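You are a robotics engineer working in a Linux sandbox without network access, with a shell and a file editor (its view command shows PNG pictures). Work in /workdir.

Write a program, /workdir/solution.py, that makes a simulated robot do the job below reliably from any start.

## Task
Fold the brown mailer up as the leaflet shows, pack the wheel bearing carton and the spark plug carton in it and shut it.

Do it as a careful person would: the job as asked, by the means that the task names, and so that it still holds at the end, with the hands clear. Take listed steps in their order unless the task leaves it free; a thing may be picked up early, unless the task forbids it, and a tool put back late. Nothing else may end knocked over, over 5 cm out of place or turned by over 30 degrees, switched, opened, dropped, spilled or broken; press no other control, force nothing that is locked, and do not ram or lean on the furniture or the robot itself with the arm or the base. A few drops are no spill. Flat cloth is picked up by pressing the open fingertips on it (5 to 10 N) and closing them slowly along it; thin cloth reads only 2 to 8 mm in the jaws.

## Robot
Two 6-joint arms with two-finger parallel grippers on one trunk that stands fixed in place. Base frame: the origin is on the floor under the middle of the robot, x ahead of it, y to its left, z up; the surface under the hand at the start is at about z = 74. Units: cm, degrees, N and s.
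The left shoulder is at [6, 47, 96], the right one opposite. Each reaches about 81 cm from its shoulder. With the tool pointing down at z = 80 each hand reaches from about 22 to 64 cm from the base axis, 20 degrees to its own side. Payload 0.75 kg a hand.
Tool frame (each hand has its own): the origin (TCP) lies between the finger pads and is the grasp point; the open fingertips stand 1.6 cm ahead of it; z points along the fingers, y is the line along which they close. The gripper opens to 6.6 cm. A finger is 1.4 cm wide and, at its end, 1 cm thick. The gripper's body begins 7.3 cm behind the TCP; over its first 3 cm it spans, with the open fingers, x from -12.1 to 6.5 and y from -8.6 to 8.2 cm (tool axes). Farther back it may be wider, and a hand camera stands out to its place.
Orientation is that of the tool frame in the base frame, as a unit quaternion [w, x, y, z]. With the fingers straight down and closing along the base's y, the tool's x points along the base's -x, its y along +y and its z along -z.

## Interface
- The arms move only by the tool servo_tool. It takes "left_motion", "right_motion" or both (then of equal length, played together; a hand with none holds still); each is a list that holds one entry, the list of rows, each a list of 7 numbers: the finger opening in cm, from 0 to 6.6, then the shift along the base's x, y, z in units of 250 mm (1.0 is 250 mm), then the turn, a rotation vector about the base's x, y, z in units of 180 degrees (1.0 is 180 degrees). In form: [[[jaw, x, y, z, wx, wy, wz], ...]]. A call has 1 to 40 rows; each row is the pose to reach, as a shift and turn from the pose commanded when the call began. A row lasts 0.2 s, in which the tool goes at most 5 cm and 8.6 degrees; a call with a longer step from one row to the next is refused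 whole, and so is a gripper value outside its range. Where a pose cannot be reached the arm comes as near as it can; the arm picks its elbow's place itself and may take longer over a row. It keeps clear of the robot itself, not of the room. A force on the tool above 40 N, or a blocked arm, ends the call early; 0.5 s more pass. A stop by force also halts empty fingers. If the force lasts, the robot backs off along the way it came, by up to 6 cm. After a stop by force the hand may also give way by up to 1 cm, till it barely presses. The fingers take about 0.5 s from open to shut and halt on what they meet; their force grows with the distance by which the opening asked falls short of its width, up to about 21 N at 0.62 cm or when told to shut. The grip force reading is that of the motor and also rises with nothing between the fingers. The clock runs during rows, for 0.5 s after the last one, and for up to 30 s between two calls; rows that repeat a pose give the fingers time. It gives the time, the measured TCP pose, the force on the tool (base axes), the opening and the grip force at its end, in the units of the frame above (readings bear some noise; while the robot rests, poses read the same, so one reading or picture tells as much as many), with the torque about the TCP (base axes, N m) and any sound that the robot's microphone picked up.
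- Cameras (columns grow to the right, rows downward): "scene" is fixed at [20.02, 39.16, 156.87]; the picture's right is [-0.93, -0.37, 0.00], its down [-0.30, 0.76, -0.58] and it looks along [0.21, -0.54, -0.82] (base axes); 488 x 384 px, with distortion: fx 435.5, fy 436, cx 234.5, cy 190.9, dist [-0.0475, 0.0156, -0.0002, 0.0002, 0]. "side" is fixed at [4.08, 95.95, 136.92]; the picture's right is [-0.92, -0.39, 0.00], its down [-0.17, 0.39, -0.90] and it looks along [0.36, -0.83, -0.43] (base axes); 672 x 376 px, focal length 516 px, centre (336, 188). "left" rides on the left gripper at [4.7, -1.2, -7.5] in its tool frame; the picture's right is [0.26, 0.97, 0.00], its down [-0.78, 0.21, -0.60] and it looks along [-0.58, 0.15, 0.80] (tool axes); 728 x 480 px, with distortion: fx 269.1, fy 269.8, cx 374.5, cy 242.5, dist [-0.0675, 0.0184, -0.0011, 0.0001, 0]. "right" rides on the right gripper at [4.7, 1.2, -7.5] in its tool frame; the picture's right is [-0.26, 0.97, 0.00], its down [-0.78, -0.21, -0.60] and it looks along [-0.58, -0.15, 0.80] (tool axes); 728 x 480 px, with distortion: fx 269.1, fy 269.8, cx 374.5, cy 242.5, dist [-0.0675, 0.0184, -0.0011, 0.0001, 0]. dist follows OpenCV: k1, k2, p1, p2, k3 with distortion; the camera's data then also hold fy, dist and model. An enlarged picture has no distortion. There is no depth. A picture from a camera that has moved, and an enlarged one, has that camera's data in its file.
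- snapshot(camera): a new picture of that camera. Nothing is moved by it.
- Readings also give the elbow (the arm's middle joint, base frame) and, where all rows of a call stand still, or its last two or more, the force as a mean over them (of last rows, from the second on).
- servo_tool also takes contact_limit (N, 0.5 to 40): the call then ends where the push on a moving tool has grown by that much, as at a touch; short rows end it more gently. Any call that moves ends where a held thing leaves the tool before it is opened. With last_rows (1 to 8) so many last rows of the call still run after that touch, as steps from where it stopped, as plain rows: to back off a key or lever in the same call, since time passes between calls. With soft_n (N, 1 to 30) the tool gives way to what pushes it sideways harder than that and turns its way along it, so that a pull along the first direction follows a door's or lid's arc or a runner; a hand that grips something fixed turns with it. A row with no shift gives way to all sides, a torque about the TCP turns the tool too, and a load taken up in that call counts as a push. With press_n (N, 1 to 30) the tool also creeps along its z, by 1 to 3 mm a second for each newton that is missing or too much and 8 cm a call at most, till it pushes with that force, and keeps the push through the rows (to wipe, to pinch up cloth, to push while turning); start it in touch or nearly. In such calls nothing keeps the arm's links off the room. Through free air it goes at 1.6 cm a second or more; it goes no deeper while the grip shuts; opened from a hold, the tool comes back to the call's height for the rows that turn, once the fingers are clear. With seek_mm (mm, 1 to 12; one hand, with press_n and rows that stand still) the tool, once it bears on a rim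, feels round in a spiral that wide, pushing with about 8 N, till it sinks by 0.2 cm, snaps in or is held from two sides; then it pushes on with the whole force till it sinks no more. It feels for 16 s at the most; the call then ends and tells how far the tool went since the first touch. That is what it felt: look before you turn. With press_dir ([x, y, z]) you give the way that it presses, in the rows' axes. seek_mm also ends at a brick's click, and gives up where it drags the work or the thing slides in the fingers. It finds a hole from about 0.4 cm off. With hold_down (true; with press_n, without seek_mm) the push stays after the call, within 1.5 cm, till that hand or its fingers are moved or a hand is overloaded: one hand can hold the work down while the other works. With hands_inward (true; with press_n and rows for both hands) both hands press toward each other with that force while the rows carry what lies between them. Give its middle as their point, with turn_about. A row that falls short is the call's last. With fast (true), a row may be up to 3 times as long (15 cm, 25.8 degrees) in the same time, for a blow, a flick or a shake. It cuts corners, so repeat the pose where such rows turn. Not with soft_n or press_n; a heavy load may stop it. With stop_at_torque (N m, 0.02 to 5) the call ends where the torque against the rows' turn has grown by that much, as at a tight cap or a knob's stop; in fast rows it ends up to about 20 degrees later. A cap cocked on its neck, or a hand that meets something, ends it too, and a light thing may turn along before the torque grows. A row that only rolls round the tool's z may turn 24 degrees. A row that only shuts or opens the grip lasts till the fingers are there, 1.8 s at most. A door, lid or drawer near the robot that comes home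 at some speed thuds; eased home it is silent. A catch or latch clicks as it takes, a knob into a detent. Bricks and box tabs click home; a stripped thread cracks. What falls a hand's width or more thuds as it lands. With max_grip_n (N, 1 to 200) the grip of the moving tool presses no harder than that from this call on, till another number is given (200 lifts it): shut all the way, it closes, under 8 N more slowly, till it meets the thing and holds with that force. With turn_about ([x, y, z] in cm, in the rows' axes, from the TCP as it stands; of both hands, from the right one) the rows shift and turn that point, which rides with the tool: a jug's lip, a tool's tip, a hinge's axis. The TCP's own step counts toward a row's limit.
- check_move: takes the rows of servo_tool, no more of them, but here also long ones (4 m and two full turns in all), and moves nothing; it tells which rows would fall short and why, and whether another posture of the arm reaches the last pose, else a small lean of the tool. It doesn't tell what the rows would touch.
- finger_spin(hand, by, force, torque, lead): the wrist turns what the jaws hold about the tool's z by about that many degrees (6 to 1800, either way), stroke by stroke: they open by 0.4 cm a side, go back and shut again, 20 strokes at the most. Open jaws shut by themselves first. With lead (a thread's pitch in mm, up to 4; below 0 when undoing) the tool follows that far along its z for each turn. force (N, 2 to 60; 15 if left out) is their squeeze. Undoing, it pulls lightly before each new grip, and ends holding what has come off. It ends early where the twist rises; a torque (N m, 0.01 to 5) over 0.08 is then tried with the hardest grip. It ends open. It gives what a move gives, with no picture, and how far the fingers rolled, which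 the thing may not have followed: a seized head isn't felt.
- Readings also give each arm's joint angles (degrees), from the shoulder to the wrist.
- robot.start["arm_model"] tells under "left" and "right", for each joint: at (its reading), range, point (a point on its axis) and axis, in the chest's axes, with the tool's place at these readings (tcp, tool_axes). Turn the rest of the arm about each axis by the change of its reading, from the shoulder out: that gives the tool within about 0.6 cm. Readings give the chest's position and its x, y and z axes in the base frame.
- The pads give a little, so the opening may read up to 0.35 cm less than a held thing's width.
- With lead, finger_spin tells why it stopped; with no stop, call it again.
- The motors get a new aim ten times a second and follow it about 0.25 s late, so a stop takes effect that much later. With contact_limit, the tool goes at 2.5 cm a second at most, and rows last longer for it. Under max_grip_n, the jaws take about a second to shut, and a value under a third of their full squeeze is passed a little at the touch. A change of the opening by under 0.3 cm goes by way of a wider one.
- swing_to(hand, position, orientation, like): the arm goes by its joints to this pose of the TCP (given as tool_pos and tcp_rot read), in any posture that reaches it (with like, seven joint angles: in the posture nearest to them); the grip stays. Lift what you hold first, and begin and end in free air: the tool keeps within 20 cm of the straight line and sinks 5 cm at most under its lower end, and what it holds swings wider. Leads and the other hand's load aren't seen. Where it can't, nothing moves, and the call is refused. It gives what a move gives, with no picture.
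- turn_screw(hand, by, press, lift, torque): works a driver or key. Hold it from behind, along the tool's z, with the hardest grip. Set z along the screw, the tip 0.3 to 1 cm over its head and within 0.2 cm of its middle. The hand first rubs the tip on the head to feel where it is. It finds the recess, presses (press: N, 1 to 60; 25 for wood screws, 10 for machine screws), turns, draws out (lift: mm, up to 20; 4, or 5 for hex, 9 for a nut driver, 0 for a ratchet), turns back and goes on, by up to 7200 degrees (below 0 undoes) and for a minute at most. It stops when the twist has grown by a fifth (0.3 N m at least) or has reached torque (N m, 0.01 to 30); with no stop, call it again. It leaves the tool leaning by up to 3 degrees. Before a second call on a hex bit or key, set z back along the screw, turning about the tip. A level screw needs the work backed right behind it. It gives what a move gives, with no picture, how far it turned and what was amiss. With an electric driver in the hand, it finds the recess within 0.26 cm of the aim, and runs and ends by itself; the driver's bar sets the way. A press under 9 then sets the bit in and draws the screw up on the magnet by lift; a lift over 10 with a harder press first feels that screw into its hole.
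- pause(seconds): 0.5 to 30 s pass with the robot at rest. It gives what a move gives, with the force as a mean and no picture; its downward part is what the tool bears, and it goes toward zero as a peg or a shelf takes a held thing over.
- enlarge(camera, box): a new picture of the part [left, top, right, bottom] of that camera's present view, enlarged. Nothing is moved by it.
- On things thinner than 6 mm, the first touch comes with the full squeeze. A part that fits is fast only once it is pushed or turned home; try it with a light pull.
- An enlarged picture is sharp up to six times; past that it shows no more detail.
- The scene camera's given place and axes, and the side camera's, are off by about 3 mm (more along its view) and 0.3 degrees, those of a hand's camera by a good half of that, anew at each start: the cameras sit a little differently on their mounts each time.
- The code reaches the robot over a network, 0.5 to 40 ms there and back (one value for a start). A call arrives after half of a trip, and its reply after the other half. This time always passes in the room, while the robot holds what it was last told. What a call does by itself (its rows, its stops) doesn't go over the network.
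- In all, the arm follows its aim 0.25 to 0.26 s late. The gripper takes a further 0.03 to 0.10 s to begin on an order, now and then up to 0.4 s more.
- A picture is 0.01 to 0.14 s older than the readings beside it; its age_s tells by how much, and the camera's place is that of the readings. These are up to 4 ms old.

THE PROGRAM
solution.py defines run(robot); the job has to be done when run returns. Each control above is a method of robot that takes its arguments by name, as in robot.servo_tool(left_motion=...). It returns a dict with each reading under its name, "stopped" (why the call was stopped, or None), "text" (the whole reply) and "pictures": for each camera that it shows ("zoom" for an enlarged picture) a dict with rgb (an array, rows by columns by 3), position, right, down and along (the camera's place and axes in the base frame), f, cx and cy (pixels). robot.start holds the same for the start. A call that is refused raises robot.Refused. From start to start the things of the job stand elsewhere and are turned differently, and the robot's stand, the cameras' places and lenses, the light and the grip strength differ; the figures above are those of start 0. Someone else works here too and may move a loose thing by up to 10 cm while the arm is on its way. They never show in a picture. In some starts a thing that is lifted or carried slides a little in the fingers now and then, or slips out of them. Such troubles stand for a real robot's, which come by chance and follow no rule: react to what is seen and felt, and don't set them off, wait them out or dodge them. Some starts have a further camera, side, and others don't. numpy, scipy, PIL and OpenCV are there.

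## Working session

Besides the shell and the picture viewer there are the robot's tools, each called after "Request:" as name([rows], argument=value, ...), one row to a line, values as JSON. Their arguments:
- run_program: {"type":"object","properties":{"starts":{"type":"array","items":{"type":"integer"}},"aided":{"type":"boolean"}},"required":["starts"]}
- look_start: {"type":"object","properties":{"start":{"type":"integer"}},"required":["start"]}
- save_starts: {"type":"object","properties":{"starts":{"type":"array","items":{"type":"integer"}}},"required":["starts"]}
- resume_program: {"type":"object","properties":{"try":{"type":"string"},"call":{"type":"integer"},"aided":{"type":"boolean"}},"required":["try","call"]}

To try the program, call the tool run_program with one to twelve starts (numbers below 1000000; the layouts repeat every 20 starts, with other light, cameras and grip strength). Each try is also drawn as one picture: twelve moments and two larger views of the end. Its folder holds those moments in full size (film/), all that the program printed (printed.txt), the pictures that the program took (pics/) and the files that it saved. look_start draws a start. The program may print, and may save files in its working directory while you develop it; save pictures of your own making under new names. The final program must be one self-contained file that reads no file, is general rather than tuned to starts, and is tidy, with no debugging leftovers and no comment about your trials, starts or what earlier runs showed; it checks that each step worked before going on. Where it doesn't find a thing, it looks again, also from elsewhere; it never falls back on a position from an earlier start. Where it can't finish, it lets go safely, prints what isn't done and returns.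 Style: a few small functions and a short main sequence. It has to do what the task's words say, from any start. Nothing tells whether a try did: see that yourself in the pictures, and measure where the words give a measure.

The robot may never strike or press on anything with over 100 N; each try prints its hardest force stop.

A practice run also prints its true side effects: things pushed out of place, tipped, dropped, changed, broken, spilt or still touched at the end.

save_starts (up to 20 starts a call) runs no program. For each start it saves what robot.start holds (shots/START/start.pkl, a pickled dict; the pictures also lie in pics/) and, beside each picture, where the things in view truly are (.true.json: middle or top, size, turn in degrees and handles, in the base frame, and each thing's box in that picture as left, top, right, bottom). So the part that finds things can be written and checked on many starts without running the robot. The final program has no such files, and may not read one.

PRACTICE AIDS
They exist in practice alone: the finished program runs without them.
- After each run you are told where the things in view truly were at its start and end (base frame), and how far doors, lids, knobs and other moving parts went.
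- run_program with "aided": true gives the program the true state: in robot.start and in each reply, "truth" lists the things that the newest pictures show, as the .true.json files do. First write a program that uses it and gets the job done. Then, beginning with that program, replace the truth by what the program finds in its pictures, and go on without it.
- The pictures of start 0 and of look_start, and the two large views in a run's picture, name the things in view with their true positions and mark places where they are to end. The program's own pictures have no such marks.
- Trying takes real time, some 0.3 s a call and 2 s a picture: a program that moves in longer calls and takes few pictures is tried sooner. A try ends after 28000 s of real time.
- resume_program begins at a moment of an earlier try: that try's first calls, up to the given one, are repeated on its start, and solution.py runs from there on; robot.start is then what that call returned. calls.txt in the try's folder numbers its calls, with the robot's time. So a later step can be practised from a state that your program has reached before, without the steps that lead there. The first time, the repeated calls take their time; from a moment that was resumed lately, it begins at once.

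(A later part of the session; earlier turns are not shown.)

Request:
run_program(starts=[41,43,44,45,47,48,49,51,52,53,55,56], aided=true)

```text
start 41: the program ran to its end; ended at 1358 s after 835 calls; force stops 0; side effects: none; picture: runs/054_start41/film.png
truly, at the start (base frame, cm): brown mailer middle [41.5, 6.9, 74.1], turned -152.0 degrees; wheel bearing carton middle [60.6, -27.1, 74.8], turned 25.0 degrees; brown mailer inside top [41.7, 6.5, 74.2], turned -152.0 degrees; spark plug carton middle [40.6, -32.6, 75.0], turned 15.0 degrees; brown mailer right outer wall middle [31.3, 1.5, 74.1], turned to -0.0 degrees (shut 90.0, open 0.0); brown mailer right front ear middle [28.9, 8.6, 74.1], turned to -0.0 degrees (shut 90.0, open 0.0); brown mailer right wall top middle [28.4, 0.0, 74.1], turned to -0.0 degrees (shut 90.0, open 0.0); brown mailer front wall middle [38.0, 13.5, 74.1], turned to 0.0 degrees (shut 90.0, open 0.0); brown mailer right back ear middle [35.8, -4.4, 74.1], turned to 0.0 degrees (shut 90.0, open 0.0); brown mailer right inner wall middle [25.7, -1.4, 74.1], turned to -0.0 degrees (shut 90.0, open 0.0); brown mailer back wall middle [45.0, 0.2, 74.1], turned to -0.0 degrees (shut 90.0, open 0.0); brown mailer right lid wing middle [39.7, -11.0, 74.1], turned to 0.0 degrees (shut 90.0, open 0.0); brown mailer left front ear middle [47.2, 18.2, 74.1], turned to -0.0 degrees (shut 90.0, open 0.0); brown mailer lid middle [48.4, -6.4, 74.1], turned to -0.0 degrees (shut 90.0, open 0.0); brown mailer left outer wall middle [51.7, 12.2, 74.1], turned to -0.0 degrees (shut 90.0, open 0.0); brown mailer left back ear middle [54.1, 5.1, 74.1], turned to 0.0 degrees (shut 90.0, open 0.0)
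truly, at the end (base frame, cm): brown mailer middle [37.2, 1.1, 74.1], turned -89.0 degrees; wheel bearing carton middle [36.3, -3.1, 75.0], turned -179.0 degrees; brown mailer inside top [37.6, 1.1, 74.2], turned -89.0 degrees; spark plug carton middle [38.8, 3.7, 75.2], turned 94.0 degrees; brown mailer left wall top middle [37.0, 9.5, 80.0], turned to 89.9 degrees (shut 90.0, open 0.0); brown mailer right wall top middle [37.4, -7.2, 80.0], turned to 88.1 degrees (shut 90.0, open 0.0); brown mailer left outer wall middle [37.0, 9.7, 77.1], turned to 89.5 degrees (shut 90.0, open 0.0); brown mailer left lid wing middle [37.1, 8.8, 77.6], turned to 90.9 degrees (shut 90.0, open 0.0); brown mailer left front ear middle [34.0, 9.4, 77.1], turned to 89.3 degrees (shut 90.0, open 0.0); brown mailer left inner wall middle [37.0, 9.2, 77.1], turned to 89.4 degrees (shut 90.0, open 0.0); brown mailer left back ear middle [39.6, 9.6, 76.8], turned to 89.4 degrees (shut 90.0, open 0.0); brown mailer right front ear middle [34.4, -7.3, 77.1], turned to 89.3 degrees (shut 90.0, open 0.0); brown mailer right outer wall middle [37.4, -7.5, 77.1], turned to 89.5 degrees (shut 90.0, open 0.0); brown mailer right lid wing middle [37.5, -6.6, 77.6], turned to 91.6 degrees (shut 90.0, open 0.0); brown mailer right inner wall middle [37.4, -7.0, 77.1], turned to 91.2 degrees (shut 90.0, open 0.0); brown mailer right back ear middle [40.0, -7.2, 76.8], turned to 89.4 degrees (shut 90.0, open 0.0)
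truly, parts that move: brown mailer right outer wall turns from 90 (shut) to 0 (open) degrees: -0 at the start, -1.5 to 90.3 on the way, 89.5 at the end; brown mailer right front ear turns from 90 (shut) to 0 (open) degrees: -0 at the start, -5 to 152 on the way, 89.3 at the end; brown mailer right wall top turns from 90 (shut) to 0 (open) degrees: -0 at the start, -0 to 90.1 on the way, 88.1 at the end; brown mailer front wall turns from 90 (shut) to 0 (open) degrees: 0 at the start, 0 to 141.5 on the way, 82.4 at the end; brown mailer right back ear turns from 90 (shut) to 0 (open) degrees: 0 at the start, -13.4 to 142.3 on the way, 89.4 at the end; brown mailer right inner wall turns from 90 (shut) to 0 (open) degrees: -0 at the start, -0.1 to 108.3 on the way, 91.2 at the end; brown mailer back wall turns from 90 (shut) to 0 (open) degrees: -0 at the start, -0.5 to 152.5 on the way, 90.9 at the end; brown mailer right lid wing turns from 90 (shut) to 0 (open) degrees: 0 at the start, -12.1 to 154.6 on the way, 91.6 at the end
12N/j6.6] lid=92 tuck=88 y=1.2 
  look a96 t1358 [] lid=86 Ltop=87 
The mailer is packed and shut.

start 43: the program ran to its end; ended at 1186 s after 676 calls; force stops 0; side effects: none; picture: runs/054_start43/film.png
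truly, at the start (base frame, cm): brown mailer middle [34.2, -1.5, 74.1], turned -103.0 degrees; wheel bearing carton middle [55.1, -18.9, 74.8], turned 70.0 degrees; brown mailer inside top [34.6, -1.6, 74.2], turned -103.0 degrees; spark plug carton middle [28.1, -27.3, 75.0], turned -139.0 degrees; brown mailer left outer wall middle [36.7, 9.8, 74.1], turned to -0.0 degrees (shut 90.0, open 0.0); brown mailer left front ear middle [29.3, 10.2, 74.1], turned to -0.0 degrees (shut 90.0, open 0.0); brown mailer left wall top middle [37.4, 12.9, 74.1], turned to -0.0 degrees (shut 90.0, open 0.0); brown mailer left back ear middle [43.7, 7.0, 74.1], turned to 0.0 degrees (shut 90.0, open 0.0); brown mailer right lid wing middle [46.7, -14.5, 74.1], turned to 0.0 degrees (shut 90.0, open 0.0); brown mailer right inner wall middle [30.3, -18.9, 74.1], turned to -0.0 degrees (shut 90.0, open 0.0); brown mailer front wall middle [26.9, 0.1, 74.1], turned to 0.0 degrees (shut 90.0, open 0.0); brown mailer left inner wall middle [38.1, 15.9, 74.1], turned to -0.0 degrees (shut 90.0, open 0.0); brown mailer right back ear middle [39.2, -13.2, 74.1], turned to 0.0 degrees (shut 90.0, open 0.0); brown mailer back wall middle [41.6, -3.2, 74.1], turned to -0.0 degrees (shut 90.0, open 0.0); brown mailer right wall top middle [31.0, -15.9, 74.1], turned to -0.0 degrees (shut 90.0, open 0.0); brown mailer right outer wall middle [31.7, -12.8, 74.1], turned to -0.0 degrees (shut 90.0, open 0.0)
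truly, at the end (base frame, cm): brown mailer middle [37.5, 0.8, 74.1], turned -88.0 degrees; wheel bearing carton middle [37.3, -3.4, 75.0], turned -179.0 degrees; brown mailer inside top [37.9, 0.8, 74.2], turned -88.0 degrees; spark plug carton middle [40.4, 3.4, 75.2], turned -83.0 degrees; brown mailer left wall top middle [37.2, 9.2, 80.0], turned to 87.9 degrees (shut 90.0, open 0.0); brown mailer right wall top middle [37.8, -7.5, 80.0], turned to 86.2 degrees (shut 90.0, open 0.0); brown mailer left outer wall middle [37.2, 9.4, 77.1], turned to 89.5 degrees (shut 90.0, open 0.0); brown mailer left lid wing middle [37.5, 8.5, 77.6], turned to 91.2 degrees (shut 90.0, open 0.0); brown mailer left front ear middle [34.2, 9.1, 77.1], turned to 89.3 degrees (shut 90.0, open 0.0); brown mailer left inner wall middle [37.3, 8.9, 77.1], turned to 91.4 degrees (shut 90.0, open 0.0); brown mailer left back ear middle [39.9, 9.3, 76.9], turned to 89.4 degrees (shut 90.0, open 0.0); brown mailer right front ear middle [34.7, -7.6, 77.1], turned to 89.3 degrees (shut 90.0, open 0.0); brown mailer right outer wall middle [37.8, -7.8, 77.1], turned to 89.5 degrees (shut 90.0, open 0.0); brown mailer right lid wing middle [38.0, -6.9, 77.6], turned to 90.5 degrees (shut 90.0, open 0.0); brown mailer right inner wall middle [37.8, -7.3, 77.2], turned to 93.1 degrees (shut 90.0, open 0.0); brown mailer right back ear middle [40.4, -7.5, 76.9], turned to 89.4 degrees (shut 90.0, open 0.0)
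truly, parts that move: brown mailer left outer wall turns from 90 (shut) to 0 (open) degrees: -0 at the start, -1.2 to 90.4 on the way, 89.5 at the end; brown mailer left front ear turns from 90 (shut) to 0 (open) degrees: -0 at the start, -3.7 to 147.1 on the way, 89.3 at the end; brown mailer left wall top turns from 90 (shut) to 0 (open) degrees: -0 at the start, -0.1 to 99 on the way, 87.9 at the end; brown mailer left back ear turns from 90 (shut) to 0 (open) degrees: 0 at the start, -27.4 to 139.3 on the way, 89.4 at the end; brown mailer right lid wing turns from 90 (shut) to 0 (open) degrees: 0 at the start, -12.8 to 153.9 on the way, 90.5 at the end; brown mailer right inner wall turns from 90 (shut) to 0 (open) degrees: -0 at the start, -0 to 108.2 on the way, 93.1 at the end; brown mailer front wall turns from 90 (shut) to 0 (open) degrees: 0 at the start, 0 to 141.3 on the way, 81.8 at the end; brown mailer left inner wall turns from 90 (shut) to 0 (open) degrees: -0 at the start, -0 to 108.1 on the way, 91.4 at the end
6] tuck=87 lid=93 x=37.5 
  look a96 t1186 [] lid=86 Lwin=97 y=1.1 
The mailer is packed and shut.

start 44: the program ran to its end; ended at 1244 s after 713 calls; force stops 0; side effects: none; picture: runs/054_start44/film.png
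truly, at the start (base frame, cm): brown mailer middle [40.0, 5.6, 74.1], turned 175.0 degrees; wheel bearing carton middle [29.5, -22.6, 74.8], turned -13.0 degrees; brown mailer inside top [39.9, 5.2, 74.2], turned 175.0 degrees; spark plug carton middle [45.3, -25.4, 75.0], turned -125.0 degrees; brown mailer right outer wall middle [28.5, 6.7, 74.1], turned to -0.0 degrees (shut 90.0, open 0.0); brown mailer right front ear middle [30.4, 13.9, 74.1], turned to -0.0 degrees (shut 90.0, open 0.0); brown mailer front wall middle [40.7, 13.1, 74.1], turned to 0.0 degrees (shut 90.0, open 0.0); brown mailer right wall top middle [25.3, 7.0, 74.1], turned to -0.0 degrees (shut 90.0, open 0.0); brown mailer right back ear middle [29.0, -0.8, 74.1], turned to 0.0 degrees (shut 90.0, open 0.0); brown mailer back wall middle [39.3, -1.9, 74.1], turned to -0.0 degrees (shut 90.0, open 0.0); brown mailer right inner wall middle [22.2, 7.3, 74.1], turned to -0.0 degrees (shut 90.0, open 0.0); brown mailer right lid wing middle [28.7, -8.4, 74.1], turned to 0.0 degrees (shut 90.0, open 0.0); brown mailer lid middle [38.6, -9.3, 74.1], turned to -0.0 degrees (shut 90.0, open 0.0); brown mailer left front ear middle [50.9, 12.0, 74.1], turned to -0.0 degrees (shut 90.0, open 0.0); brown mailer left outer wall middle [51.5, 4.6, 74.1], turned to -0.0 degrees (shut 90.0, open 0.0); brown mailer left back ear middle [49.6, -2.7, 74.1], turned to 0.0 degrees (shut 90.0, open 0.0)
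truly, at the end (base frame, cm): brown mailer middle [37.0, 0.8, 74.1], turned -88.0 degrees; wheel bearing carton middle [35.9, -3.8, 75.0], turned 92.0 degrees; brown mailer inside top [37.4, 0.8, 74.2], turned -88.0 degrees; spark plug carton middle [38.8, 3.4, 75.2], turned -86.0 degrees; brown mailer left wall top middle [36.7, 9.2, 80.0], turned to 86.3 degrees (shut 90.0, open 0.0); brown mailer right wall top middle [37.3, -7.5, 80.0], turned to 87.6 degrees (shut 90.0, open 0.0); brown mailer left outer wall middle [36.7, 9.4, 77.1], turned to 89.6 degrees (shut 90.0, open 0.0); brown mailer left lid wing middle [36.8, 8.5, 77.6], turned to 92.1 degrees (shut 90.0, open 0.0); brown mailer left front ear middle [33.7, 9.1, 77.1], turned to 89.3 degrees (shut 90.0, open 0.0); brown mailer left inner wall middle [36.7, 8.9, 77.2], turned to 93.0 degrees (shut 90.0, open 0.0); brown mailer left back ear middle [39.2, 9.3, 76.8], turned to 89.4 degrees (shut 90.0, open 0.0); brown mailer right front ear middle [34.3, -7.6, 77.1], turned to 89.4 degrees (shut 90.0, open 0.0); brown mailer right outer wall middle [37.3, -7.8, 77.1], turned to 89.5 degrees (shut 90.0, open 0.0); brown mailer right lid wing middle [37.3, -6.9, 77.6], turned to 91.6 degrees (shut 90.0, open 0.0); brown mailer right inner wall middle [37.3, -7.3, 77.1], turned to 91.7 degrees (shut 90.0, open 0.0); brown mailer right back ear middle [39.9, -7.4, 76.8], turned to 89.4 degrees (shut 90.0, open 0.0)
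truly, parts that move: brown mailer right outer wall turns from 90 (shut) to 0 (open) degrees: -0 at the start, -2 to 90.3 on the way, 89.5 at the end; brown mailer right front ear turns from 90 (shut) to 0 (open) degrees: -0 at the start, -4.5 to 156.1 on the way, 89.4 at the end; brown mailer front wall turns from 90 (shut) to 0 (open) degrees: 0 at the start, -0.3 to 141.5 on the way, 83 at the end; brown mailer right wall top turns from 90 (shut) to 0 (open) degrees: -0 at the start, -0 to 99.5 on the way, 87.6 at the end; brown mailer right back ear turns from 90 (shut) to 0 (open) degrees: 0 at the start, -13.4 to 135.7 on the way, 89.4 at the end; brown mailer back wall turns from 90 (shut) to 0 (open) degrees: -0 at the start, -0.4 to 152.6 on the way, 91.3 at the end; brown mailer right inner wall turns from 90 (shut) to 0 (open) degrees: -0 at the start, -0 to 107.7 on the way, 91.7 at the end; brown mailer right lid wing turns from 90 (shut) to 0 (open) degrees: 0 at the start, -11.5 to 154.6 on the way, 91.6 at the end
N/j6.6] lid=91 tuck=89 x=37.0 
  look a92 t1244 [] tuck=76 yaw=-88 
The mailer is packed and shut.

start 45: the program ran to its end; ended at 1152 s after 652 calls; force stops 0; side effects: none; picture: runs/054_start45/film.png
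truly, at the start (base frame, cm): brown mailer middle [37.2, 4.8, 74.1], turned -66.0 degrees; wheel bearing carton middle [26.5, -16.6, 74.8], turned -164.0 degrees; brown mailer inside top [37.6, 4.9, 74.2], turned -66.0 degrees; spark plug carton middle [43.1, -26.2, 75.0], turned 171.0 degrees; brown mailer front wall middle [30.3, 1.8, 74.1], turned to 0.0 degrees (shut 90.0, open 0.0); brown mailer back wall middle [44.1, 7.8, 74.1], turned to -0.0 degrees (shut 90.0, open 0.0); brown mailer left outer wall middle [32.6, 15.4, 74.1], turned to -0.0 degrees (shut 90.0, open 0.0); brown mailer left front ear middle [26.3, 11.3, 74.1], turned to -0.0 degrees (shut 90.0, open 0.0); brown mailer left back ear middle [39.8, 17.2, 74.1], turned to 0.0 degrees (shut 90.0, open 0.0); brown mailer right inner wall middle [44.4, -11.6, 74.1], turned to -0.0 degrees (shut 90.0, open 0.0); brown mailer left wall top middle [31.3, 18.3, 74.1], turned to -0.0 degrees (shut 90.0, open 0.0); brown mailer right front ear middle [34.6, -7.6, 74.1], turned to -0.0 degrees (shut 90.0, open 0.0); brown mailer right outer wall middle [41.8, -5.8, 74.1], turned to -0.0 degrees (shut 90.0, open 0.0); brown mailer right back ear middle [48.1, -1.7, 74.1], turned to 0.0 degrees (shut 90.0, open 0.0); brown mailer left inner wall middle [30.0, 21.1, 74.1], turned to -0.0 degrees (shut 90.0, open 0.0); brown mailer right wall top middle [43.1, -8.7, 74.1], turned to -0.0 degrees (shut 90.0, open 0.0)
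truly, at the end (base frame, cm): brown mailer middle [37.2, 1.3, 74.1], turned -88.0 degrees; wheel bearing carton middle [37.1, -3.2, 75.0], turned 4.0 degrees; brown mailer inside top [37.6, 1.3, 74.2], turned -88.0 degrees; spark plug carton middle [39.3, 3.7, 75.2], turned -81.0 degrees; brown mailer left wall top middle [36.9, 9.6, 80.0], turned to 88.9 degrees (shut 90.0, open 0.0); brown mailer right wall top middle [37.6, -7.1, 80.0], turned to 88.1 degrees (shut 90.0, open 0.0); brown mailer left outer wall middle [36.9, 9.9, 77.1], turned to 89.5 degrees (shut 90.0, open 0.0); brown mailer left lid wing middle [37.0, 8.9, 77.6], turned to 92.4 degrees (shut 90.0, open 0.0); brown mailer left front ear middle [33.9, 9.5, 77.1], turned to 89.3 degrees (shut 90.0, open 0.0); brown mailer left inner wall middle [36.9, 9.3, 77.1], turned to 90.4 degrees (shut 90.0, open 0.0); brown mailer left back ear middle [39.5, 9.7, 76.8], turned to 89.4 degrees (shut 90.0, open 0.0); brown mailer right front ear middle [34.6, -7.2, 77.1], turned to 89.3 degrees (shut 90.0, open 0.0); brown mailer right outer wall middle [37.6, -7.3, 77.1], turned to 89.5 degrees (shut 90.0, open 0.0); brown mailer right lid wing middle [37.6, -6.4, 77.6], turned to 92.2 degrees (shut 90.0, open 0.0); brown mailer right inner wall middle [37.5, -6.8, 77.1], turned to 91.2 degrees (shut 90.0, open 0.0); brown mailer right back ear middle [40.1, -7.0, 76.8], turned to 89.4 degrees (shut 90.0, open 0.0)
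truly, parts that move: brown mailer front wall turns from 90 (shut) to 0 (open) degrees: 0 at the start, 0 to 141.8 on the way, 82.3 at the end; brown mailer back wall turns from 90 (shut) to 0 (open) degrees: -0 at the start, -0.5 to 152 on the way, 91.2 at the end; brown mailer left outer wall turns from 90 (shut) to 0 (open) degrees: -0 at the start, -1.3 to 90.7 on the way, 89.5 at the end; brown mailer left front ear turns from 90 (shut) to 0 (open) degrees: -0 at the start, -4.3 to 145 on the way, 89.3 at the end; brown mailer left back ear turns from 90 (shut) to 0 (open) degrees: 0 at the start, -27.6 to 149.8 on the way, 89.4 at the end; brown mailer right inner wall turns from 90 (shut) to 0 (open) degrees: -0 at the start, -0.1 to 109 on the way, 91.2 at the end; brown mailer left wall top turns from 90 (shut) to 0 (open) degrees: -0 at the start, -0 to 99.6 on the way, 88.9 at the end; brown mailer right front ear turns from 90 (shut) to 0 (open) degrees: -0 at the start, -5.2 to 149.3 on the way, 89.3 at the end
pressed t1120 [l0.3/10N/j6.5] tuck=88 lid=91 
  look a98 t1152 []  
The mailer is packed and shut.

start 47: the program ran to its end; ended at 1209 s after 661 calls; force stops 0; side effects: none; picture: runs/054_start47/film.png
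truly, at the start (base frame, cm): brown mailer middle [36.2, 5.3, 74.1], turned -59.0 degrees; wheel bearing carton middle [41.9, -13.5, 74.9], turned 121.0 degrees; brown mailer inside top [36.6, 5.5, 74.2], turned -59.0 degrees; spark plug carton middle [52.3, -23.1, 75.0], turned -100.0 degrees; brown mailer right front ear middle [35.3, -7.4, 74.1], turned to 0.0 degrees (shut 90.0, open 0.0); brown mailer left outer wall middle [30.2, 15.1, 74.1], turned to -0.0 degrees (shut 90.0, open 0.0); brown mailer right inner wall middle [45.6, -9.9, 74.1], turned to 0.0 degrees (shut 90.0, open 0.0); brown mailer left back ear middle [37.1, 17.9, 74.1], turned to 0.0 degrees (shut 90.0, open 0.0); brown mailer right wall top middle [43.9, -7.3, 74.1], turned to -0.0 degrees (shut 90.0, open 0.0); brown mailer left wall top middle [28.6, 17.9, 74.1], turned to -0.0 degrees (shut 90.0, open 0.0); brown mailer back wall middle [42.7, 9.2, 74.1], turned to -0.0 degrees (shut 90.0, open 0.0); brown mailer left front ear middle [24.6, 10.2, 74.1], turned to 0.0 degrees (shut 90.0, open 0.0); brown mailer right outer wall middle [42.3, -4.6, 74.1], turned to -0.0 degrees (shut 90.0, open 0.0); brown mailer left inner wall middle [26.9, 20.5, 74.1], turned to -0.0 degrees (shut 90.0, open 0.0); brown mailer front wall middle [29.8, 1.4, 74.1], turned to 0.0 degrees (shut 90.0, open 0.0); brown mailer left lid wing middle [43.9, 21.6, 74.1], turned to -0.0 degrees (shut 90.0, open 0.0)
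truly, at the end (base frame, cm): brown mailer middle [37.8, 0.5, 74.1], turned -89.0 degrees; wheel bearing carton middle [37.0, -4.2, 75.0], turned -87.0 degrees; brown mailer inside top [38.2, 0.5, 74.2], turned -89.0 degrees; spark plug carton middle [39.7, 3.0, 75.2], turned -86.0 degrees; brown mailer left wall top middle [37.6, 8.8, 80.0], turned to 88.1 degrees (shut 90.0, open 0.0); brown mailer right wall top middle [38.0, -7.9, 80.0], turned to 89.2 degrees (shut 90.0, open 0.0); brown mailer left outer wall middle [37.6, 9.1, 77.1], turned to 89.5 degrees (shut 90.0, open 0.0); brown mailer left lid wing middle [37.7, 8.2, 77.6], turned to 91.3 degrees (shut 90.0, open 0.0); brown mailer left front ear middle [34.6, 8.8, 77.1], turned to 89.3 degrees (shut 90.0, open 0.0); brown mailer left inner wall middle [37.6, 8.5, 77.1], turned to 91.2 degrees (shut 90.0, open 0.0); brown mailer left back ear middle [40.2, 8.9, 76.8], turned to 89.4 degrees (shut 90.0, open 0.0); brown mailer right front ear middle [35.0, -8.0, 77.1], turned to 89.3 degrees (shut 90.0, open 0.0); brown mailer right outer wall middle [38.0, -8.1, 77.1], turned to 89.5 degrees (shut 90.0, open 0.0); brown mailer right lid wing middle [38.0, -7.2, 77.6], turned to 92.5 degrees (shut 90.0, open 0.0); brown mailer right inner wall middle [38.0, -7.6, 77.1], turned to 90.1 degrees (shut 90.0, open 0.0); brown mailer right back ear middle [40.5, -7.8, 76.8], turned to 89.4 degrees (shut 90.0, open 0.0)
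truly, parts that move: brown mailer right front ear turns from 90 (shut) to 0 (open) degrees: 0 at the start, -4.9 to 152.7 on the way, 89.3 at the end; brown mailer left outer wall turns from 90 (shut) to 0 (open) degrees: -0 at the start, -1.2 to 90.4 on the way, 89.5 at the end; brown mailer right inner wall turns from 90 (shut) to 0 (open) degrees: 0 at the start, 0 to 108.9 on the way, 90.1 at the end; brown mailer left back ear turns from 90 (shut) to 0 (open) degrees: 0 at the start, -27.5 to 139.6 on the way, 89.4 at the end; brown mailer right wall top turns from 90 (shut) to 0 (open) degrees: -0 at the start, -0.2 to 101 on the way, 89.2 at the end; brown mailer left wall top turns from 90 (shut) to 0 (open) degrees: -0 at the start, -0 to 94.6 on the way, 88.1 at the end; brown mailer back wall turns from 90 (shut) to 0 (open) degrees: -0 at the start, -0.7 to 152.8 on the way, 91.3 at the end; brown mailer left front ear turns from 90 (shut) to 0 (open) degrees: 0 at the start, -4.3 to 146 on the way, 89.3 at the end
/7N/j6.6] lid=90 tuck=89 
  look a96 t1209 [] x=37.6 y=0.7 yaw=-88 
The mailer is packed and shut.

start 48: the program ran to its end; ended at 1278 s after 761 calls; force stops 1, the hardest at 40 N; side effects: none; picture: runs/054_start48/film.png
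truly, at the start (base frame, cm): brown mailer middle [35.2, -2.3, 74.1], turned -73.0 degrees; wheel bearing carton middle [42.4, -30.9, 74.8], turned -26.0 degrees; brown mailer inside top [35.6, -2.1, 74.2], turned -73.0 degrees; spark plug carton middle [29.7, -30.2, 75.0], turned 134.0 degrees; brown mailer front wall middle [28.0, -4.5, 74.1], turned to 0.0 degrees (shut 90.0, open 0.0); brown mailer left front ear middle [25.1, 5.4, 74.1], turned to -0.0 degrees (shut 90.0, open 0.0); brown mailer right inner wall middle [40.5, -19.3, 74.1], turned to -0.0 degrees (shut 90.0, open 0.0); brown mailer left outer wall middle [31.8, 8.8, 74.1], turned to -0.0 degrees (shut 90.0, open 0.0); brown mailer left wall top middle [30.8, 11.8, 74.1], turned to -0.0 degrees (shut 90.0, open 0.0); brown mailer right wall top middle [39.6, -16.3, 74.1], turned to -0.0 degrees (shut 90.0, open 0.0); brown mailer back wall middle [42.4, 0.0, 74.1], turned to -0.0 degrees (shut 90.0, open 0.0); brown mailer right front ear middle [31.2, -14.3, 74.1], turned to -0.0 degrees (shut 90.0, open 0.0); brown mailer left back ear middle [39.2, 9.8, 74.1], turned to 0.0 degrees (shut 90.0, open 0.0); brown mailer left inner wall middle [29.9, 14.8, 74.1], turned to -0.0 degrees (shut 90.0, open 0.0); brown mailer right outer wall middle [38.6, -13.3, 74.1], turned to -0.0 degrees (shut 90.0, open 0.0); brown mailer right back ear middle [45.3, -9.9, 74.1], turned to 0.0 degrees (shut 90.0, open 0.0)
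truly, at the end (base frame, cm): brown mailer middle [36.6, 1.0, 74.1], turned -88.0 degrees; wheel bearing carton middle [36.2, -3.5, 75.0], turned 93.0 degrees; brown mailer inside top [37.0, 1.0, 74.2], turned -88.0 degrees; spark plug carton middle [39.9, 3.0, 75.3], turned -88.0 degrees; brown mailer left wall top middle [36.3, 9.3, 80.0], turned to 87.6 degrees (shut 90.0, open 0.0); brown mailer right wall top middle [36.8, -7.4, 80.0], turned to 86.6 degrees (shut 90.0, open 0.0); brown mailer left outer wall middle [36.3, 9.6, 77.1], turned to 89.5 degrees (shut 90.0, open 0.0); brown mailer left lid wing middle [36.4, 8.6, 77.6], turned to 91.8 degrees (shut 90.0, open 0.0); brown mailer left front ear middle [33.3, 9.2, 77.1], turned to 89.3 degrees (shut 90.0, open 0.0); brown mailer left inner wall middle [36.3, 9.0, 77.1], turned to 91.7 degrees (shut 90.0, open 0.0); brown mailer left back ear middle [38.9, 9.4, 76.8], turned to 89.4 degrees (shut 90.0, open 0.0); brown mailer right front ear middle [33.8, -7.5, 77.1], turned to 89.3 degrees (shut 90.0, open 0.0); brown mailer right outer wall middle [36.8, -7.6, 77.1], turned to 89.5 degrees (shut 90.0, open 0.0); brown mailer right lid wing middle [36.8, -6.6, 77.6], turned to 94.5 degrees (shut 90.0, open 0.0); brown mailer right inner wall middle [36.8, -7.1, 77.2], turned to 92.7 degrees (shut 90.0, open 0.0); brown mailer right back ear middle [39.3, -7.3, 76.8], turned to 89.4 degrees (shut 90.0, open 0.0)
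truly, parts that move: brown mailer front wall turns from 90 (shut) to 0 (open) degrees: 0 at the start, 0 to 141.9 on the way, 82.3 at the end; brown mailer left front ear turns from 90 (shut) to 0 (open) degrees: -0 at the start, -4.4 to 145.5 on the way, 89.3 at the end; brown mailer right inner wall turns from 90 (shut) to 0 (open) degrees: -0 at the start, -0 to 107.9 on the way, 92.7 at the end; brown mailer left outer wall turns from 90 (shut) to 0 (open) degrees: -0 at the start, -1.3 to 90.6 on the way, 89.5 at the end; brown mailer left wall top turns from 90 (shut) to 0 (open) degrees: -0 at the start, -0.4 to 89.2 on the way, 87.6 at the end; brown mailer right wall top turns from 90 (shut) to 0 (open) degrees: -0 at the start, -0 to 88.3 on the way, 86.6 at the end; brown mailer back wall turns from 90 (shut) to 0 (open) degrees: -0 at the start, -0.6 to 152.6 on the way, 91.2 at the end; brown mailer right front ear turns from 90 (shut) to 0 (open) degrees: -0 at the start, -5.2 to 152.5 on the way, 89.3 at the end
0 lid=91 tuck=88 
  look a96 t1278 [] lid=86 Lbe=84 x=37.4 yaw=-88 
The mailer is packed and shut.

start 49: the program ran to its end; ended at 1206 s after 694 calls; force stops 0; side effects: none; picture: runs/054_start49/film.png
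truly, at the start (base frame, cm): brown mailer middle [32.7, 4.7, 74.1], turned -64.0 degrees; wheel bearing carton middle [53.9, -20.9, 74.8], turned -137.0 degrees; brown mailer inside top [33.0, 4.9, 74.2], turned -64.0 degrees; spark plug carton middle [30.4, -25.4, 75.0], turned 151.0 degrees; brown mailer right inner wall middle [40.5, -11.3, 74.1], turned to -0.0 degrees (shut 90.0, open 0.0); brown mailer right wall top middle [39.2, -8.5, 74.1], turned to -0.0 degrees (shut 90.0, open 0.0); brown mailer right front ear middle [30.6, -7.8, 74.1], turned to -0.0 degrees (shut 90.0, open 0.0); brown mailer front wall middle [25.9, 1.4, 74.1], turned to 0.0 degrees (shut 90.0, open 0.0); brown mailer right outer wall middle [37.8, -5.6, 74.1], turned to -0.0 degrees (shut 90.0, open 0.0); brown mailer left front ear middle [21.5, 10.7, 74.1], turned to -0.0 degrees (shut 90.0, open 0.0); brown mailer left outer wall middle [27.6, 15.1, 74.1], turned to -0.0 degrees (shut 90.0, open 0.0); brown mailer back wall middle [39.4, 8.1, 74.1], turned to -0.0 degrees (shut 90.0, open 0.0); brown mailer left wall top middle [26.2, 17.9, 74.1], turned to -0.0 degrees (shut 90.0, open 0.0); brown mailer left back ear middle [34.7, 17.2, 74.1], turned to 0.0 degrees (shut 90.0, open 0.0); brown mailer right back ear middle [43.8, -1.3, 74.1], turned to 0.0 degrees (shut 90.0, open 0.0); brown mailer left inner wall middle [24.8, 20.7, 74.1], turned to -0.0 degrees (shut 90.0, open 0.0)
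truly, at the end (base frame, cm): brown mailer middle [36.5, 0.9, 74.1], turned -89.0 degrees; wheel bearing carton middle [36.1, -3.5, 75.0], turned 91.0 degrees; spark plug carton middle [38.6, 3.5, 75.2], turned -86.0 degrees; brown mailer left wall top middle [36.4, 9.3, 80.0], turned to 90.8 degrees (shut 90.0, open 0.0); brown mailer right wall top middle [36.6, -7.5, 80.0], turned to 89.0 degrees (shut 90.0, open 0.0); brown mailer left outer wall middle [36.4, 9.5, 77.1], turned to 89.5 degrees (shut 90.0, open 0.0); brown mailer left lid wing middle [36.5, 8.6, 77.6], turned to 91.6 degrees (shut 90.0, open 0.0); brown mailer left front ear middle [33.4, 9.2, 77.1], turned to 89.3 degrees (shut 90.0, open 0.0); brown mailer left inner wall middle [36.4, 9.0, 77.1], turned to 88.5 degrees (shut 90.0, open 0.0); brown mailer right front ear middle [33.6, -7.5, 77.1], turned to 89.3 degrees (shut 90.0, open 0.0); brown mailer right outer wall middle [36.6, -7.7, 77.1], turned to 89.5 degrees (shut 90.0, open 0.0); brown mailer right lid wing middle [36.7, -6.8, 77.6], turned to 92.2 degrees (shut 90.0, open 0.0); brown mailer right inner wall middle [36.6, -7.2, 77.1], turned to 90.3 degrees (shut 90.0, open 0.0); brown mailer right back ear middle [39.2, -7.4, 76.8], turned to 89.4 degrees (shut 90.0, open 0.0); brown mailer lid middle [36.5, 0.9, 79.8], turned to 91.3 degrees (shut 90.0, open 0.0); folded work t-shirt middle [45.2, 40.5, 76.9], turned -89.0 degrees
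truly, parts that move: brown mailer right inner wall turns from 90 (shut) to 0 (open) degrees: -0 at the start, -0 to 109 on the way, 90.3 at the end; brown mailer right wall top turns from 90 (shut) to 0 (open) degrees: -0 at the start, -0.2 to 91.6 on the way, 89 at the end; brown mailer right front ear turns from 90 (shut) to 0 (open) degrees: -0 at the start, -4.3 to 155.7 on the way, 89.3 at the end; brown mailer front wall turns from 90 (shut) to 0 (open) degrees: 0 at the start, 0 to 141.3 on the way, 82.5 at the end; brown mailer right outer wall turns from 90 (shut) to 0 (open) degrees: -0 at the start, -0.7 to 90.3 on the way, 89.5 at the end; brown mailer left front ear turns from 90 (shut) to 0 (open) degrees: -0 at the start, -3.8 to 145.7 on the way, 89.3 at the end; brown mailer left outer wall turns from 90 (shut) to 0 (open) degrees: -0 at the start, -1 to 90.4 on the way, 89.5 at the end; brown mailer back wall turns from 90 (shut) to 0 (open) degrees: -0 at the start, -0.6 to 150.9 on the way, 91.3 at the end
 [l0.5/8N/j6.6] tuck=90 lid=88 
  look a98 t1206 [] Ltop=86 x=37.5 
The mailer is packed and shut.

start 51: the program ran to its end; ended at 1221 s after 683 calls; force stops 0; side effects: none; picture: runs/054_start51/film.png
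truly, at the start (base frame, cm): brown mailer middle [33.5, 6.5, 74.1], turned -157.0 degrees; wheel bearing carton middle [52.8, -19.2, 74.8], turned -123.0 degrees; brown mailer inside top [33.6, 6.1, 74.2], turned -157.0 degrees; spark plug carton middle [22.8, -23.7, 75.0], turned -111.0 degrees; brown mailer tuck flap middle [42.2, -13.8, 74.1], turned to -0.0 degrees (shut 90.0, open 0.0); brown mailer lid middle [39.4, -7.3, 74.1], turned to -0.0 degrees (shut 90.0, open 0.0); brown mailer right lid wing middle [30.3, -11.2, 74.1], turned to 0.0 degrees (shut 90.0, open 0.0); brown mailer front wall middle [30.5, 13.4, 74.1], turned to 0.0 degrees (shut 90.0, open 0.0); brown mailer left lid wing middle [48.5, -3.4, 74.1], turned to 0.0 degrees (shut 90.0, open 0.0); brown mailer back wall middle [36.4, -0.4, 74.1], turned to -0.0 degrees (shut 90.0, open 0.0); brown mailer left front ear middle [40.0, 17.3, 74.1], turned to -0.0 degrees (shut 90.0, open 0.0); brown mailer right back ear middle [26.9, -4.3, 74.1], turned to 0.0 degrees (shut 90.0, open 0.0); brown mailer left outer wall middle [44.1, 11.1, 74.1], turned to -0.0 degrees (shut 90.0, open 0.0); brown mailer right front ear middle [21.1, 9.2, 74.1], turned to -0.0 degrees (shut 90.0, open 0.0); brown mailer left wall top middle [47.0, 12.3, 74.1], turned to -0.0 degrees (shut 90.0, open 0.0); brown mailer right outer wall middle [22.8, 2.0, 74.1], turned to -0.0 degrees (shut 90.0, open 0.0)
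truly, at the end (base frame, cm): brown mailer middle [36.9, 0.9, 74.1], turned -89.0 degrees; wheel bearing carton middle [35.9, -3.3, 75.0], turned 0.0 degrees; brown mailer inside top [37.3, 1.0, 74.2], turned -89.0 degrees; spark plug carton middle [38.9, 3.7, 75.2], turned -84.0 degrees; brown mailer left wall top middle [36.7, 9.3, 80.0], turned to 88.2 degrees (shut 90.0, open 0.0); brown mailer right wall top middle [37.1, -7.4, 80.0], turned to 86.1 degrees (shut 90.0, open 0.0); brown mailer left lid wing middle [36.8, 8.7, 77.6], turned to 90.1 degrees (shut 90.0, open 0.0); brown mailer left outer wall middle [36.7, 9.5, 77.1], turned to 89.5 degrees (shut 90.0, open 0.0); brown mailer left front ear middle [33.7, 9.2, 77.1], turned to 89.3 degrees (shut 90.0, open 0.0); brown mailer left inner wall middle [36.7, 9.0, 77.1], turned to 91.1 degrees (shut 90.0, open 0.0); brown mailer left back ear middle [39.3, 9.4, 76.8], turned to 89.4 degrees (shut 90.0, open 0.0); brown mailer right front ear middle [34.1, -7.5, 77.1], turned to 89.4 degrees (shut 90.0, open 0.0); brown mailer right outer wall middle [37.1, -7.7, 77.1], turned to 89.6 degrees (shut 90.0, open 0.0); brown mailer right lid wing middle [37.1, -6.8, 77.6], turned to 90.0 degrees (shut 90.0, open 0.0); brown mailer right inner wall middle [37.1, -7.1, 77.2], turned to 93.2 degrees (shut 90.0, open 0.0); brown mailer right back ear middle [39.6, -7.4, 76.8], turned to 89.4 degrees (shut 90.0, open 0.0)
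truly, parts that move: brown mailer tuck flap turns from 90 (shut) to 0 (open) degrees: -0 at the start, -1 to 118 on the way, 88.1 at the end; brown mailer lid turns from 90 (shut) to 0 (open) degrees: -0 at the start, -5 to 91.4 on the way, 91.4 at the end; brown mailer right lid wing turns from 90 (shut) to 0 (open) degrees: 0 at the start, -12.1 to 157.6 on the way, 90 at the end; brown mailer front wall turns from 90 (shut) to 0 (open) degrees: 0 at the start, 0 to 142 on the way, 82.3 at the end; brown mailer left lid wing turns from 90 (shut) to 0 (open) degrees: 0 at the start, -1.4 to 156.4 on the way, 90.1 at the end; brown mailer back wall turns from 90 (shut) to 0 (open) degrees: -0 at the start, -0.5 to 152.7 on the way, 91.3 at the end; brown mailer left front ear turns from 90 (shut) to 0 (open) degrees: -0 at the start, -4.4 to 145.1 on the way, 89.3 at the end; brown mailer right back ear turns from 90 (shut) to 0 (open) degrees: 0 at the start, -13.4 to 145 on the way, 89.4 at the end
 [l0.4/10N/j6.6] tuck=88 lid=91 x=36.9 
  look a97 t1220 [] x=37.4 
The mailer is packed and shut.

start 52: the program ran to its end; ended at 1161 s after 667 calls; force stops 0; side effects: none; picture: runs/054_start52/film.png
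truly, at the start (base frame, cm): brown mailer middle [33.4, 6.1, 74.1], turned -133.0 degrees; wheel bearing carton middle [47.1, -28.4, 74.8], turned -30.0 degrees; brown mailer inside top [33.7, 5.8, 74.2], turned -133.0 degrees; spark plug carton middle [28.2, -21.7, 75.0], turned 159.0 degrees; brown mailer front wall middle [27.9, 11.2, 74.1], turned to 0.0 degrees (shut 90.0, open 0.0); brown mailer right front ear middle [21.0, 3.5, 74.1], turned to -0.0 degrees (shut 90.0, open 0.0); brown mailer right outer wall middle [25.6, -2.4, 74.1], turned to -0.0 degrees (shut 90.0, open 0.0); brown mailer right lid wing middle [37.7, -11.4, 74.1], turned to 0.0 degrees (shut 90.0, open 0.0); brown mailer right wall top middle [23.4, -4.8, 74.1], turned to -0.0 degrees (shut 90.0, open 0.0); brown mailer back wall middle [39.0, 1.0, 74.1], turned to -0.0 degrees (shut 90.0, open 0.0); brown mailer right back ear middle [31.8, -6.5, 74.1], turned to 0.0 degrees (shut 90.0, open 0.0); brown mailer tuck flap middle [49.7, -8.9, 74.1], turned to -0.0 degrees (shut 90.0, open 0.0); brown mailer right inner wall middle [21.3, -7.1, 74.1], turned to -0.0 degrees (shut 90.0, open 0.0); brown mailer left front ear middle [35.0, 18.7, 74.1], turned to -0.0 degrees (shut 90.0, open 0.0); brown mailer left outer wall middle [41.2, 14.6, 74.1], turned to -0.0 degrees (shut 90.0, open 0.0); brown mailer left back ear middle [45.8, 8.7, 74.1], turned to 0.0 degrees (shut 90.0, open 0.0)
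truly, at the end (base frame, cm): brown mailer middle [37.4, 0.9, 74.1], turned -89.0 degrees; wheel bearing carton middle [37.1, -3.6, 75.0], turned 89.0 degrees; brown mailer inside top [37.8, 0.9, 74.2], turned -89.0 degrees; spark plug carton middle [39.6, 3.1, 75.2], turned -84.0 degrees; brown mailer left wall top middle [37.3, 9.3, 80.0], turned to 88.6 degrees (shut 90.0, open 0.0); brown mailer right wall top middle [37.5, -7.5, 80.0], turned to 89.3 degrees (shut 90.0, open 0.0); brown mailer left outer wall middle [37.3, 9.5, 77.1], turned to 89.5 degrees (shut 90.0, open 0.0); brown mailer left front ear middle [34.3, 9.2, 77.1], turned to 89.3 degrees (shut 90.0, open 0.0); brown mailer left lid wing middle [37.3, 8.5, 77.6], turned to 92.6 degrees (shut 90.0, open 0.0); brown mailer left inner wall middle [37.3, 9.0, 77.1], turned to 90.7 degrees (shut 90.0, open 0.0); brown mailer left back ear middle [39.8, 9.3, 76.8], turned to 89.4 degrees (shut 90.0, open 0.0); brown mailer right front ear middle [34.5, -7.5, 77.1], turned to 89.3 degrees (shut 90.0, open 0.0); brown mailer right outer wall middle [37.5, -7.7, 77.1], turned to 89.5 degrees (shut 90.0, open 0.0); brown mailer right lid wing middle [37.6, -6.8, 77.6], turned to 91.9 degrees (shut 90.0, open 0.0); brown mailer right inner wall middle [37.5, -7.2, 77.1], turned to 90.0 degrees (shut 90.0, open 0.0); brown mailer right back ear middle [40.1, -7.4, 76.8], turned to 89.4 degrees (shut 90.0, open 0.0)
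truly, parts that move: brown mailer front wall turns from 90 (shut) to 0 (open) degrees: 0 at the start, 0 to 142.2 on the way, 82.2 at the end; brown mailer right front ear turns from 90 (shut) to 0 (open) degrees: -0 at the start, -5.6 to 148.4 on the way, 89.3 at the end; brown mailer right outer wall turns from 90 (shut) to 0 (open) degrees: -0 at the start, -0.6 to 90.4 on the way, 89.5 at the end; brown mailer right lid wing turns from 90 (shut) to 0 (open) degrees: 0 at the start, -12.9 to 157.2 on the way, 91.9 at the end; brown mailer right wall top turns from 90 (shut) to 0 (open) degrees: -0 at the start, -0.3 to 103.7 on the way, 89.3 at the end; brown mailer back wall turns from 90 (shut) to 0 (open) degrees: -0 at the start, -0.6 to 151.7 on the way, 91.2 at the end; brown mailer right back ear turns from 90 (shut) to 0 (open) degrees: 0 at the start, -13.2 to 146.5 on the way, 89.4 at the end; brown mailer tuck flap turns from 90 (shut) to 0 (open) degrees: -0 at the start, -0 to 112.3 on the way, 88 at the end
.pressed t1129 [l0.5/7N/j6.5] tuck=88 lid=91 
  look a97 t1161 []  
The mailer is packed and shut.

start 53: the program ran to its end; ended at 1177 s after 674 calls; force stops 0; side effects: none; picture: runs/054_start53/film.png
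truly, at the start (base frame, cm): brown mailer middle [36.0, 2.7, 74.1], turned -107.0 degrees; wheel bearing carton middle [29.5, -20.9, 74.8], turned -135.0 degrees; brown mailer inside top [36.3, 2.6, 74.2], turned -107.0 degrees; spark plug carton middle [46.1, -25.8, 75.0], turned 113.0 degrees; brown mailer front wall middle [28.8, 4.9, 74.1], turned to 0.0 degrees (shut 90.0, open 0.0); brown mailer back wall middle [43.2, 0.5, 74.1], turned to -0.0 degrees (shut 90.0, open 0.0); brown mailer right inner wall middle [30.8, -14.4, 74.1], turned to -0.0 degrees (shut 90.0, open 0.0); brown mailer left outer wall middle [39.3, 13.7, 74.1], turned to -0.0 degrees (shut 90.0, open 0.0); brown mailer left front ear middle [31.9, 14.7, 74.1], turned to -0.0 degrees (shut 90.0, open 0.0); brown mailer right wall top middle [31.7, -11.4, 74.1], turned to -0.0 degrees (shut 90.0, open 0.0); brown mailer left back ear middle [46.0, 10.4, 74.1], turned to 0.0 degrees (shut 90.0, open 0.0); brown mailer right outer wall middle [32.6, -8.4, 74.1], turned to -0.0 degrees (shut 90.0, open 0.0); brown mailer right front ear middle [25.9, -5.1, 74.1], turned to -0.0 degrees (shut 90.0, open 0.0); brown mailer right back ear middle [40.0, -9.3, 74.1], turned to 0.0 degrees (shut 90.0, open 0.0); brown mailer left wall top middle [40.2, 16.8, 74.1], turned to -0.0 degrees (shut 90.0, open 0.0); brown mailer lid middle [50.3, -1.7, 74.1], turned to -0.0 degrees (shut 90.0, open 0.0)
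truly, at the end (base frame, cm): brown mailer middle [37.6, 0.8, 74.1], turned -88.0 degrees; wheel bearing carton middle [36.9, -3.8, 75.0], turned 6.0 degrees; brown mailer inside top [38.0, 0.8, 74.2], turned -88.0 degrees; spark plug carton middle [39.2, 3.3, 75.2], turned 95.0 degrees; brown mailer left wall top middle [37.3, 9.2, 80.0], turned to 89.5 degrees (shut 90.0, open 0.0); brown mailer right wall top middle [37.8, -7.6, 80.0], turned to 87.2 degrees (shut 90.0, open 0.0); brown mailer left outer wall middle [37.3, 9.4, 77.1], turned to 89.5 degrees (shut 90.0, open 0.0); brown mailer left lid wing middle [37.5, 8.5, 77.6], turned to 92.1 degrees (shut 90.0, open 0.0); brown mailer left front ear middle [34.3, 9.1, 77.1], turned to 89.3 degrees (shut 90.0, open 0.0); brown mailer left inner wall middle [37.3, 8.9, 77.1], turned to 89.8 degrees (shut 90.0, open 0.0); brown mailer left back ear middle [39.9, 9.2, 76.8], turned to 89.4 degrees (shut 90.0, open 0.0); brown mailer right front ear middle [34.8, -7.7, 77.1], turned to 89.3 degrees (shut 90.0, open 0.0); brown mailer right outer wall middle [37.8, -7.8, 77.1], turned to 89.5 degrees (shut 90.0, open 0.0); brown mailer right lid wing middle [37.9, -6.9, 77.6], turned to 90.9 degrees (shut 90.0, open 0.0); brown mailer right inner wall middle [37.8, -7.3, 77.1], turned to 92.1 degrees (shut 90.0, open 0.0); brown mailer right back ear middle [40.4, -7.5, 76.8], turned to 89.4 degrees (shut 90.0, open 0.0)
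truly, parts that move: brown mailer front wall turns from 90 (shut) to 0 (open) degrees: 0 at the start, 0 to 142.5 on the way, 82.1 at the end; brown mailer back wall turns from 90 (shut) to 0 (open) degrees: -0 at the start, -0.5 to 152.5 on the way, 90.6 at the end; brown mailer right inner wall turns from 90 (shut) to 0 (open) degrees: -0 at the start, -0 to 108.5 on the way, 92.1 at the end; brown mailer left outer wall turns from 90 (shut) to 0 (open) degrees: -0 at the start, -1.6 to 90.4 on the way, 89.5 at the end; brown mailer left front ear turns from 90 (shut) to 0 (open) degrees: -0 at the start, -5.2 to 145.4 on the way, 89.3 at the end; brown mailer right wall top turns from 90 (shut) to 0 (open) degrees: -0 at the start, -0.4 to 90.4 on the way, 87.2 at the end; brown mailer left back ear turns from 90 (shut) to 0 (open) degrees: 0 at the start, -27.5 to 134.6 on the way, 89.4 at the end; brown mailer right outer wall turns from 90 (shut) to 0 (open) degrees: -0 at the start, -1.7 to 90.7 on the way, 89.5 at the end
5 [l0.5/6N/j6.6] tuck=88 lid=91 
  look a97 t1177 [] lid=86 x=37.3 
The mailer is packed and shut.

start 55: the program ran to its end; ended at 1304 s after 774 calls; force stops 0; side effects: none; picture: runs/054_start55/film.png
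truly, at the start (base frame, cm): brown mailer middle [36.1, -6.1, 74.1], turned -117.0 degrees; wheel bearing carton middle [37.3, -27.7, 74.8], turned -66.0 degrees; brown mailer inside top [36.5, -6.3, 74.2], turned -117.0 degrees; spark plug carton middle [24.7, -29.2, 75.0], turned 75.0 degrees; brown mailer front wall middle [29.4, -2.7, 74.1], turned to 0.0 degrees (shut 90.0, open 0.0); brown mailer left front ear middle [34.2, 6.4, 74.1], turned to -0.0 degrees (shut 90.0, open 0.0); brown mailer left outer wall middle [41.4, 4.2, 74.1], turned to -0.0 degrees (shut 90.0, open 0.0); brown mailer back wall middle [42.9, -9.5, 74.1], turned to -0.0 degrees (shut 90.0, open 0.0); brown mailer left wall top middle [42.8, 7.0, 74.1], turned to -0.0 degrees (shut 90.0, open 0.0); brown mailer left back ear middle [47.4, -0.2, 74.1], turned to 0.0 degrees (shut 90.0, open 0.0); brown mailer left inner wall middle [44.2, 9.8, 74.1], turned to -0.0 degrees (shut 90.0, open 0.0); brown mailer right front ear middle [24.9, -12.0, 74.1], turned to -0.0 degrees (shut 90.0, open 0.0); brown mailer right outer wall middle [30.9, -16.4, 74.1], turned to -0.0 degrees (shut 90.0, open 0.0); brown mailer right back ear middle [38.0, -18.6, 74.1], turned to 0.0 degrees (shut 90.0, open 0.0); brown mailer lid middle [49.5, -12.9, 74.1], turned to -0.0 degrees (shut 90.0, open 0.0); brown mailer right inner wall middle [28.1, -22.0, 74.1], turned to -0.0 degrees (shut 90.0, open 0.0)
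truly, at the end (base frame, cm): brown mailer middle [36.6, 0.7, 74.1], turned -88.0 degrees; wheel bearing carton middle [36.1, -3.6, 75.0], turned 94.0 degrees; brown mailer inside top [37.0, 0.7, 74.2], turned -88.0 degrees; spark plug carton middle [38.6, 3.4, 75.2], turned 95.0 degrees; brown mailer left wall top middle [36.3, 9.0, 80.0], turned to 93.1 degrees (shut 90.0, open 0.0); brown mailer right wall top middle [36.9, -7.7, 80.0], turned to 90.7 degrees (shut 90.0, open 0.0); brown mailer left outer wall middle [36.3, 9.3, 77.1], turned to 89.6 degrees (shut 90.0, open 0.0); brown mailer left lid wing middle [36.4, 8.3, 77.6], turned to 91.9 degrees (shut 90.0, open 0.0); brown mailer left front ear middle [33.4, 8.9, 77.1], turned to 89.3 degrees (shut 90.0, open 0.0); brown mailer left inner wall middle [36.4, 8.7, 77.1], turned to 86.2 degrees (shut 90.0, open 0.0); brown mailer left back ear middle [38.9, 9.1, 76.8], turned to 89.4 degrees (shut 90.0, open 0.0); brown mailer right front ear middle [33.9, -7.8, 77.1], turned to 89.3 degrees (shut 90.0, open 0.0); brown mailer right outer wall middle [36.9, -7.9, 77.1], turned to 89.5 degrees (shut 90.0, open 0.0); brown mailer right lid wing middle [36.9, -7.1, 77.6], turned to 89.0 degrees (shut 90.0, open 0.0); brown mailer right inner wall middle [36.9, -7.4, 77.1], turned to 88.6 degrees (shut 90.0, open 0.0); brown mailer right back ear middle [39.5, -7.6, 76.8], turned to 89.4 degrees (shut 90.0, open 0.0)
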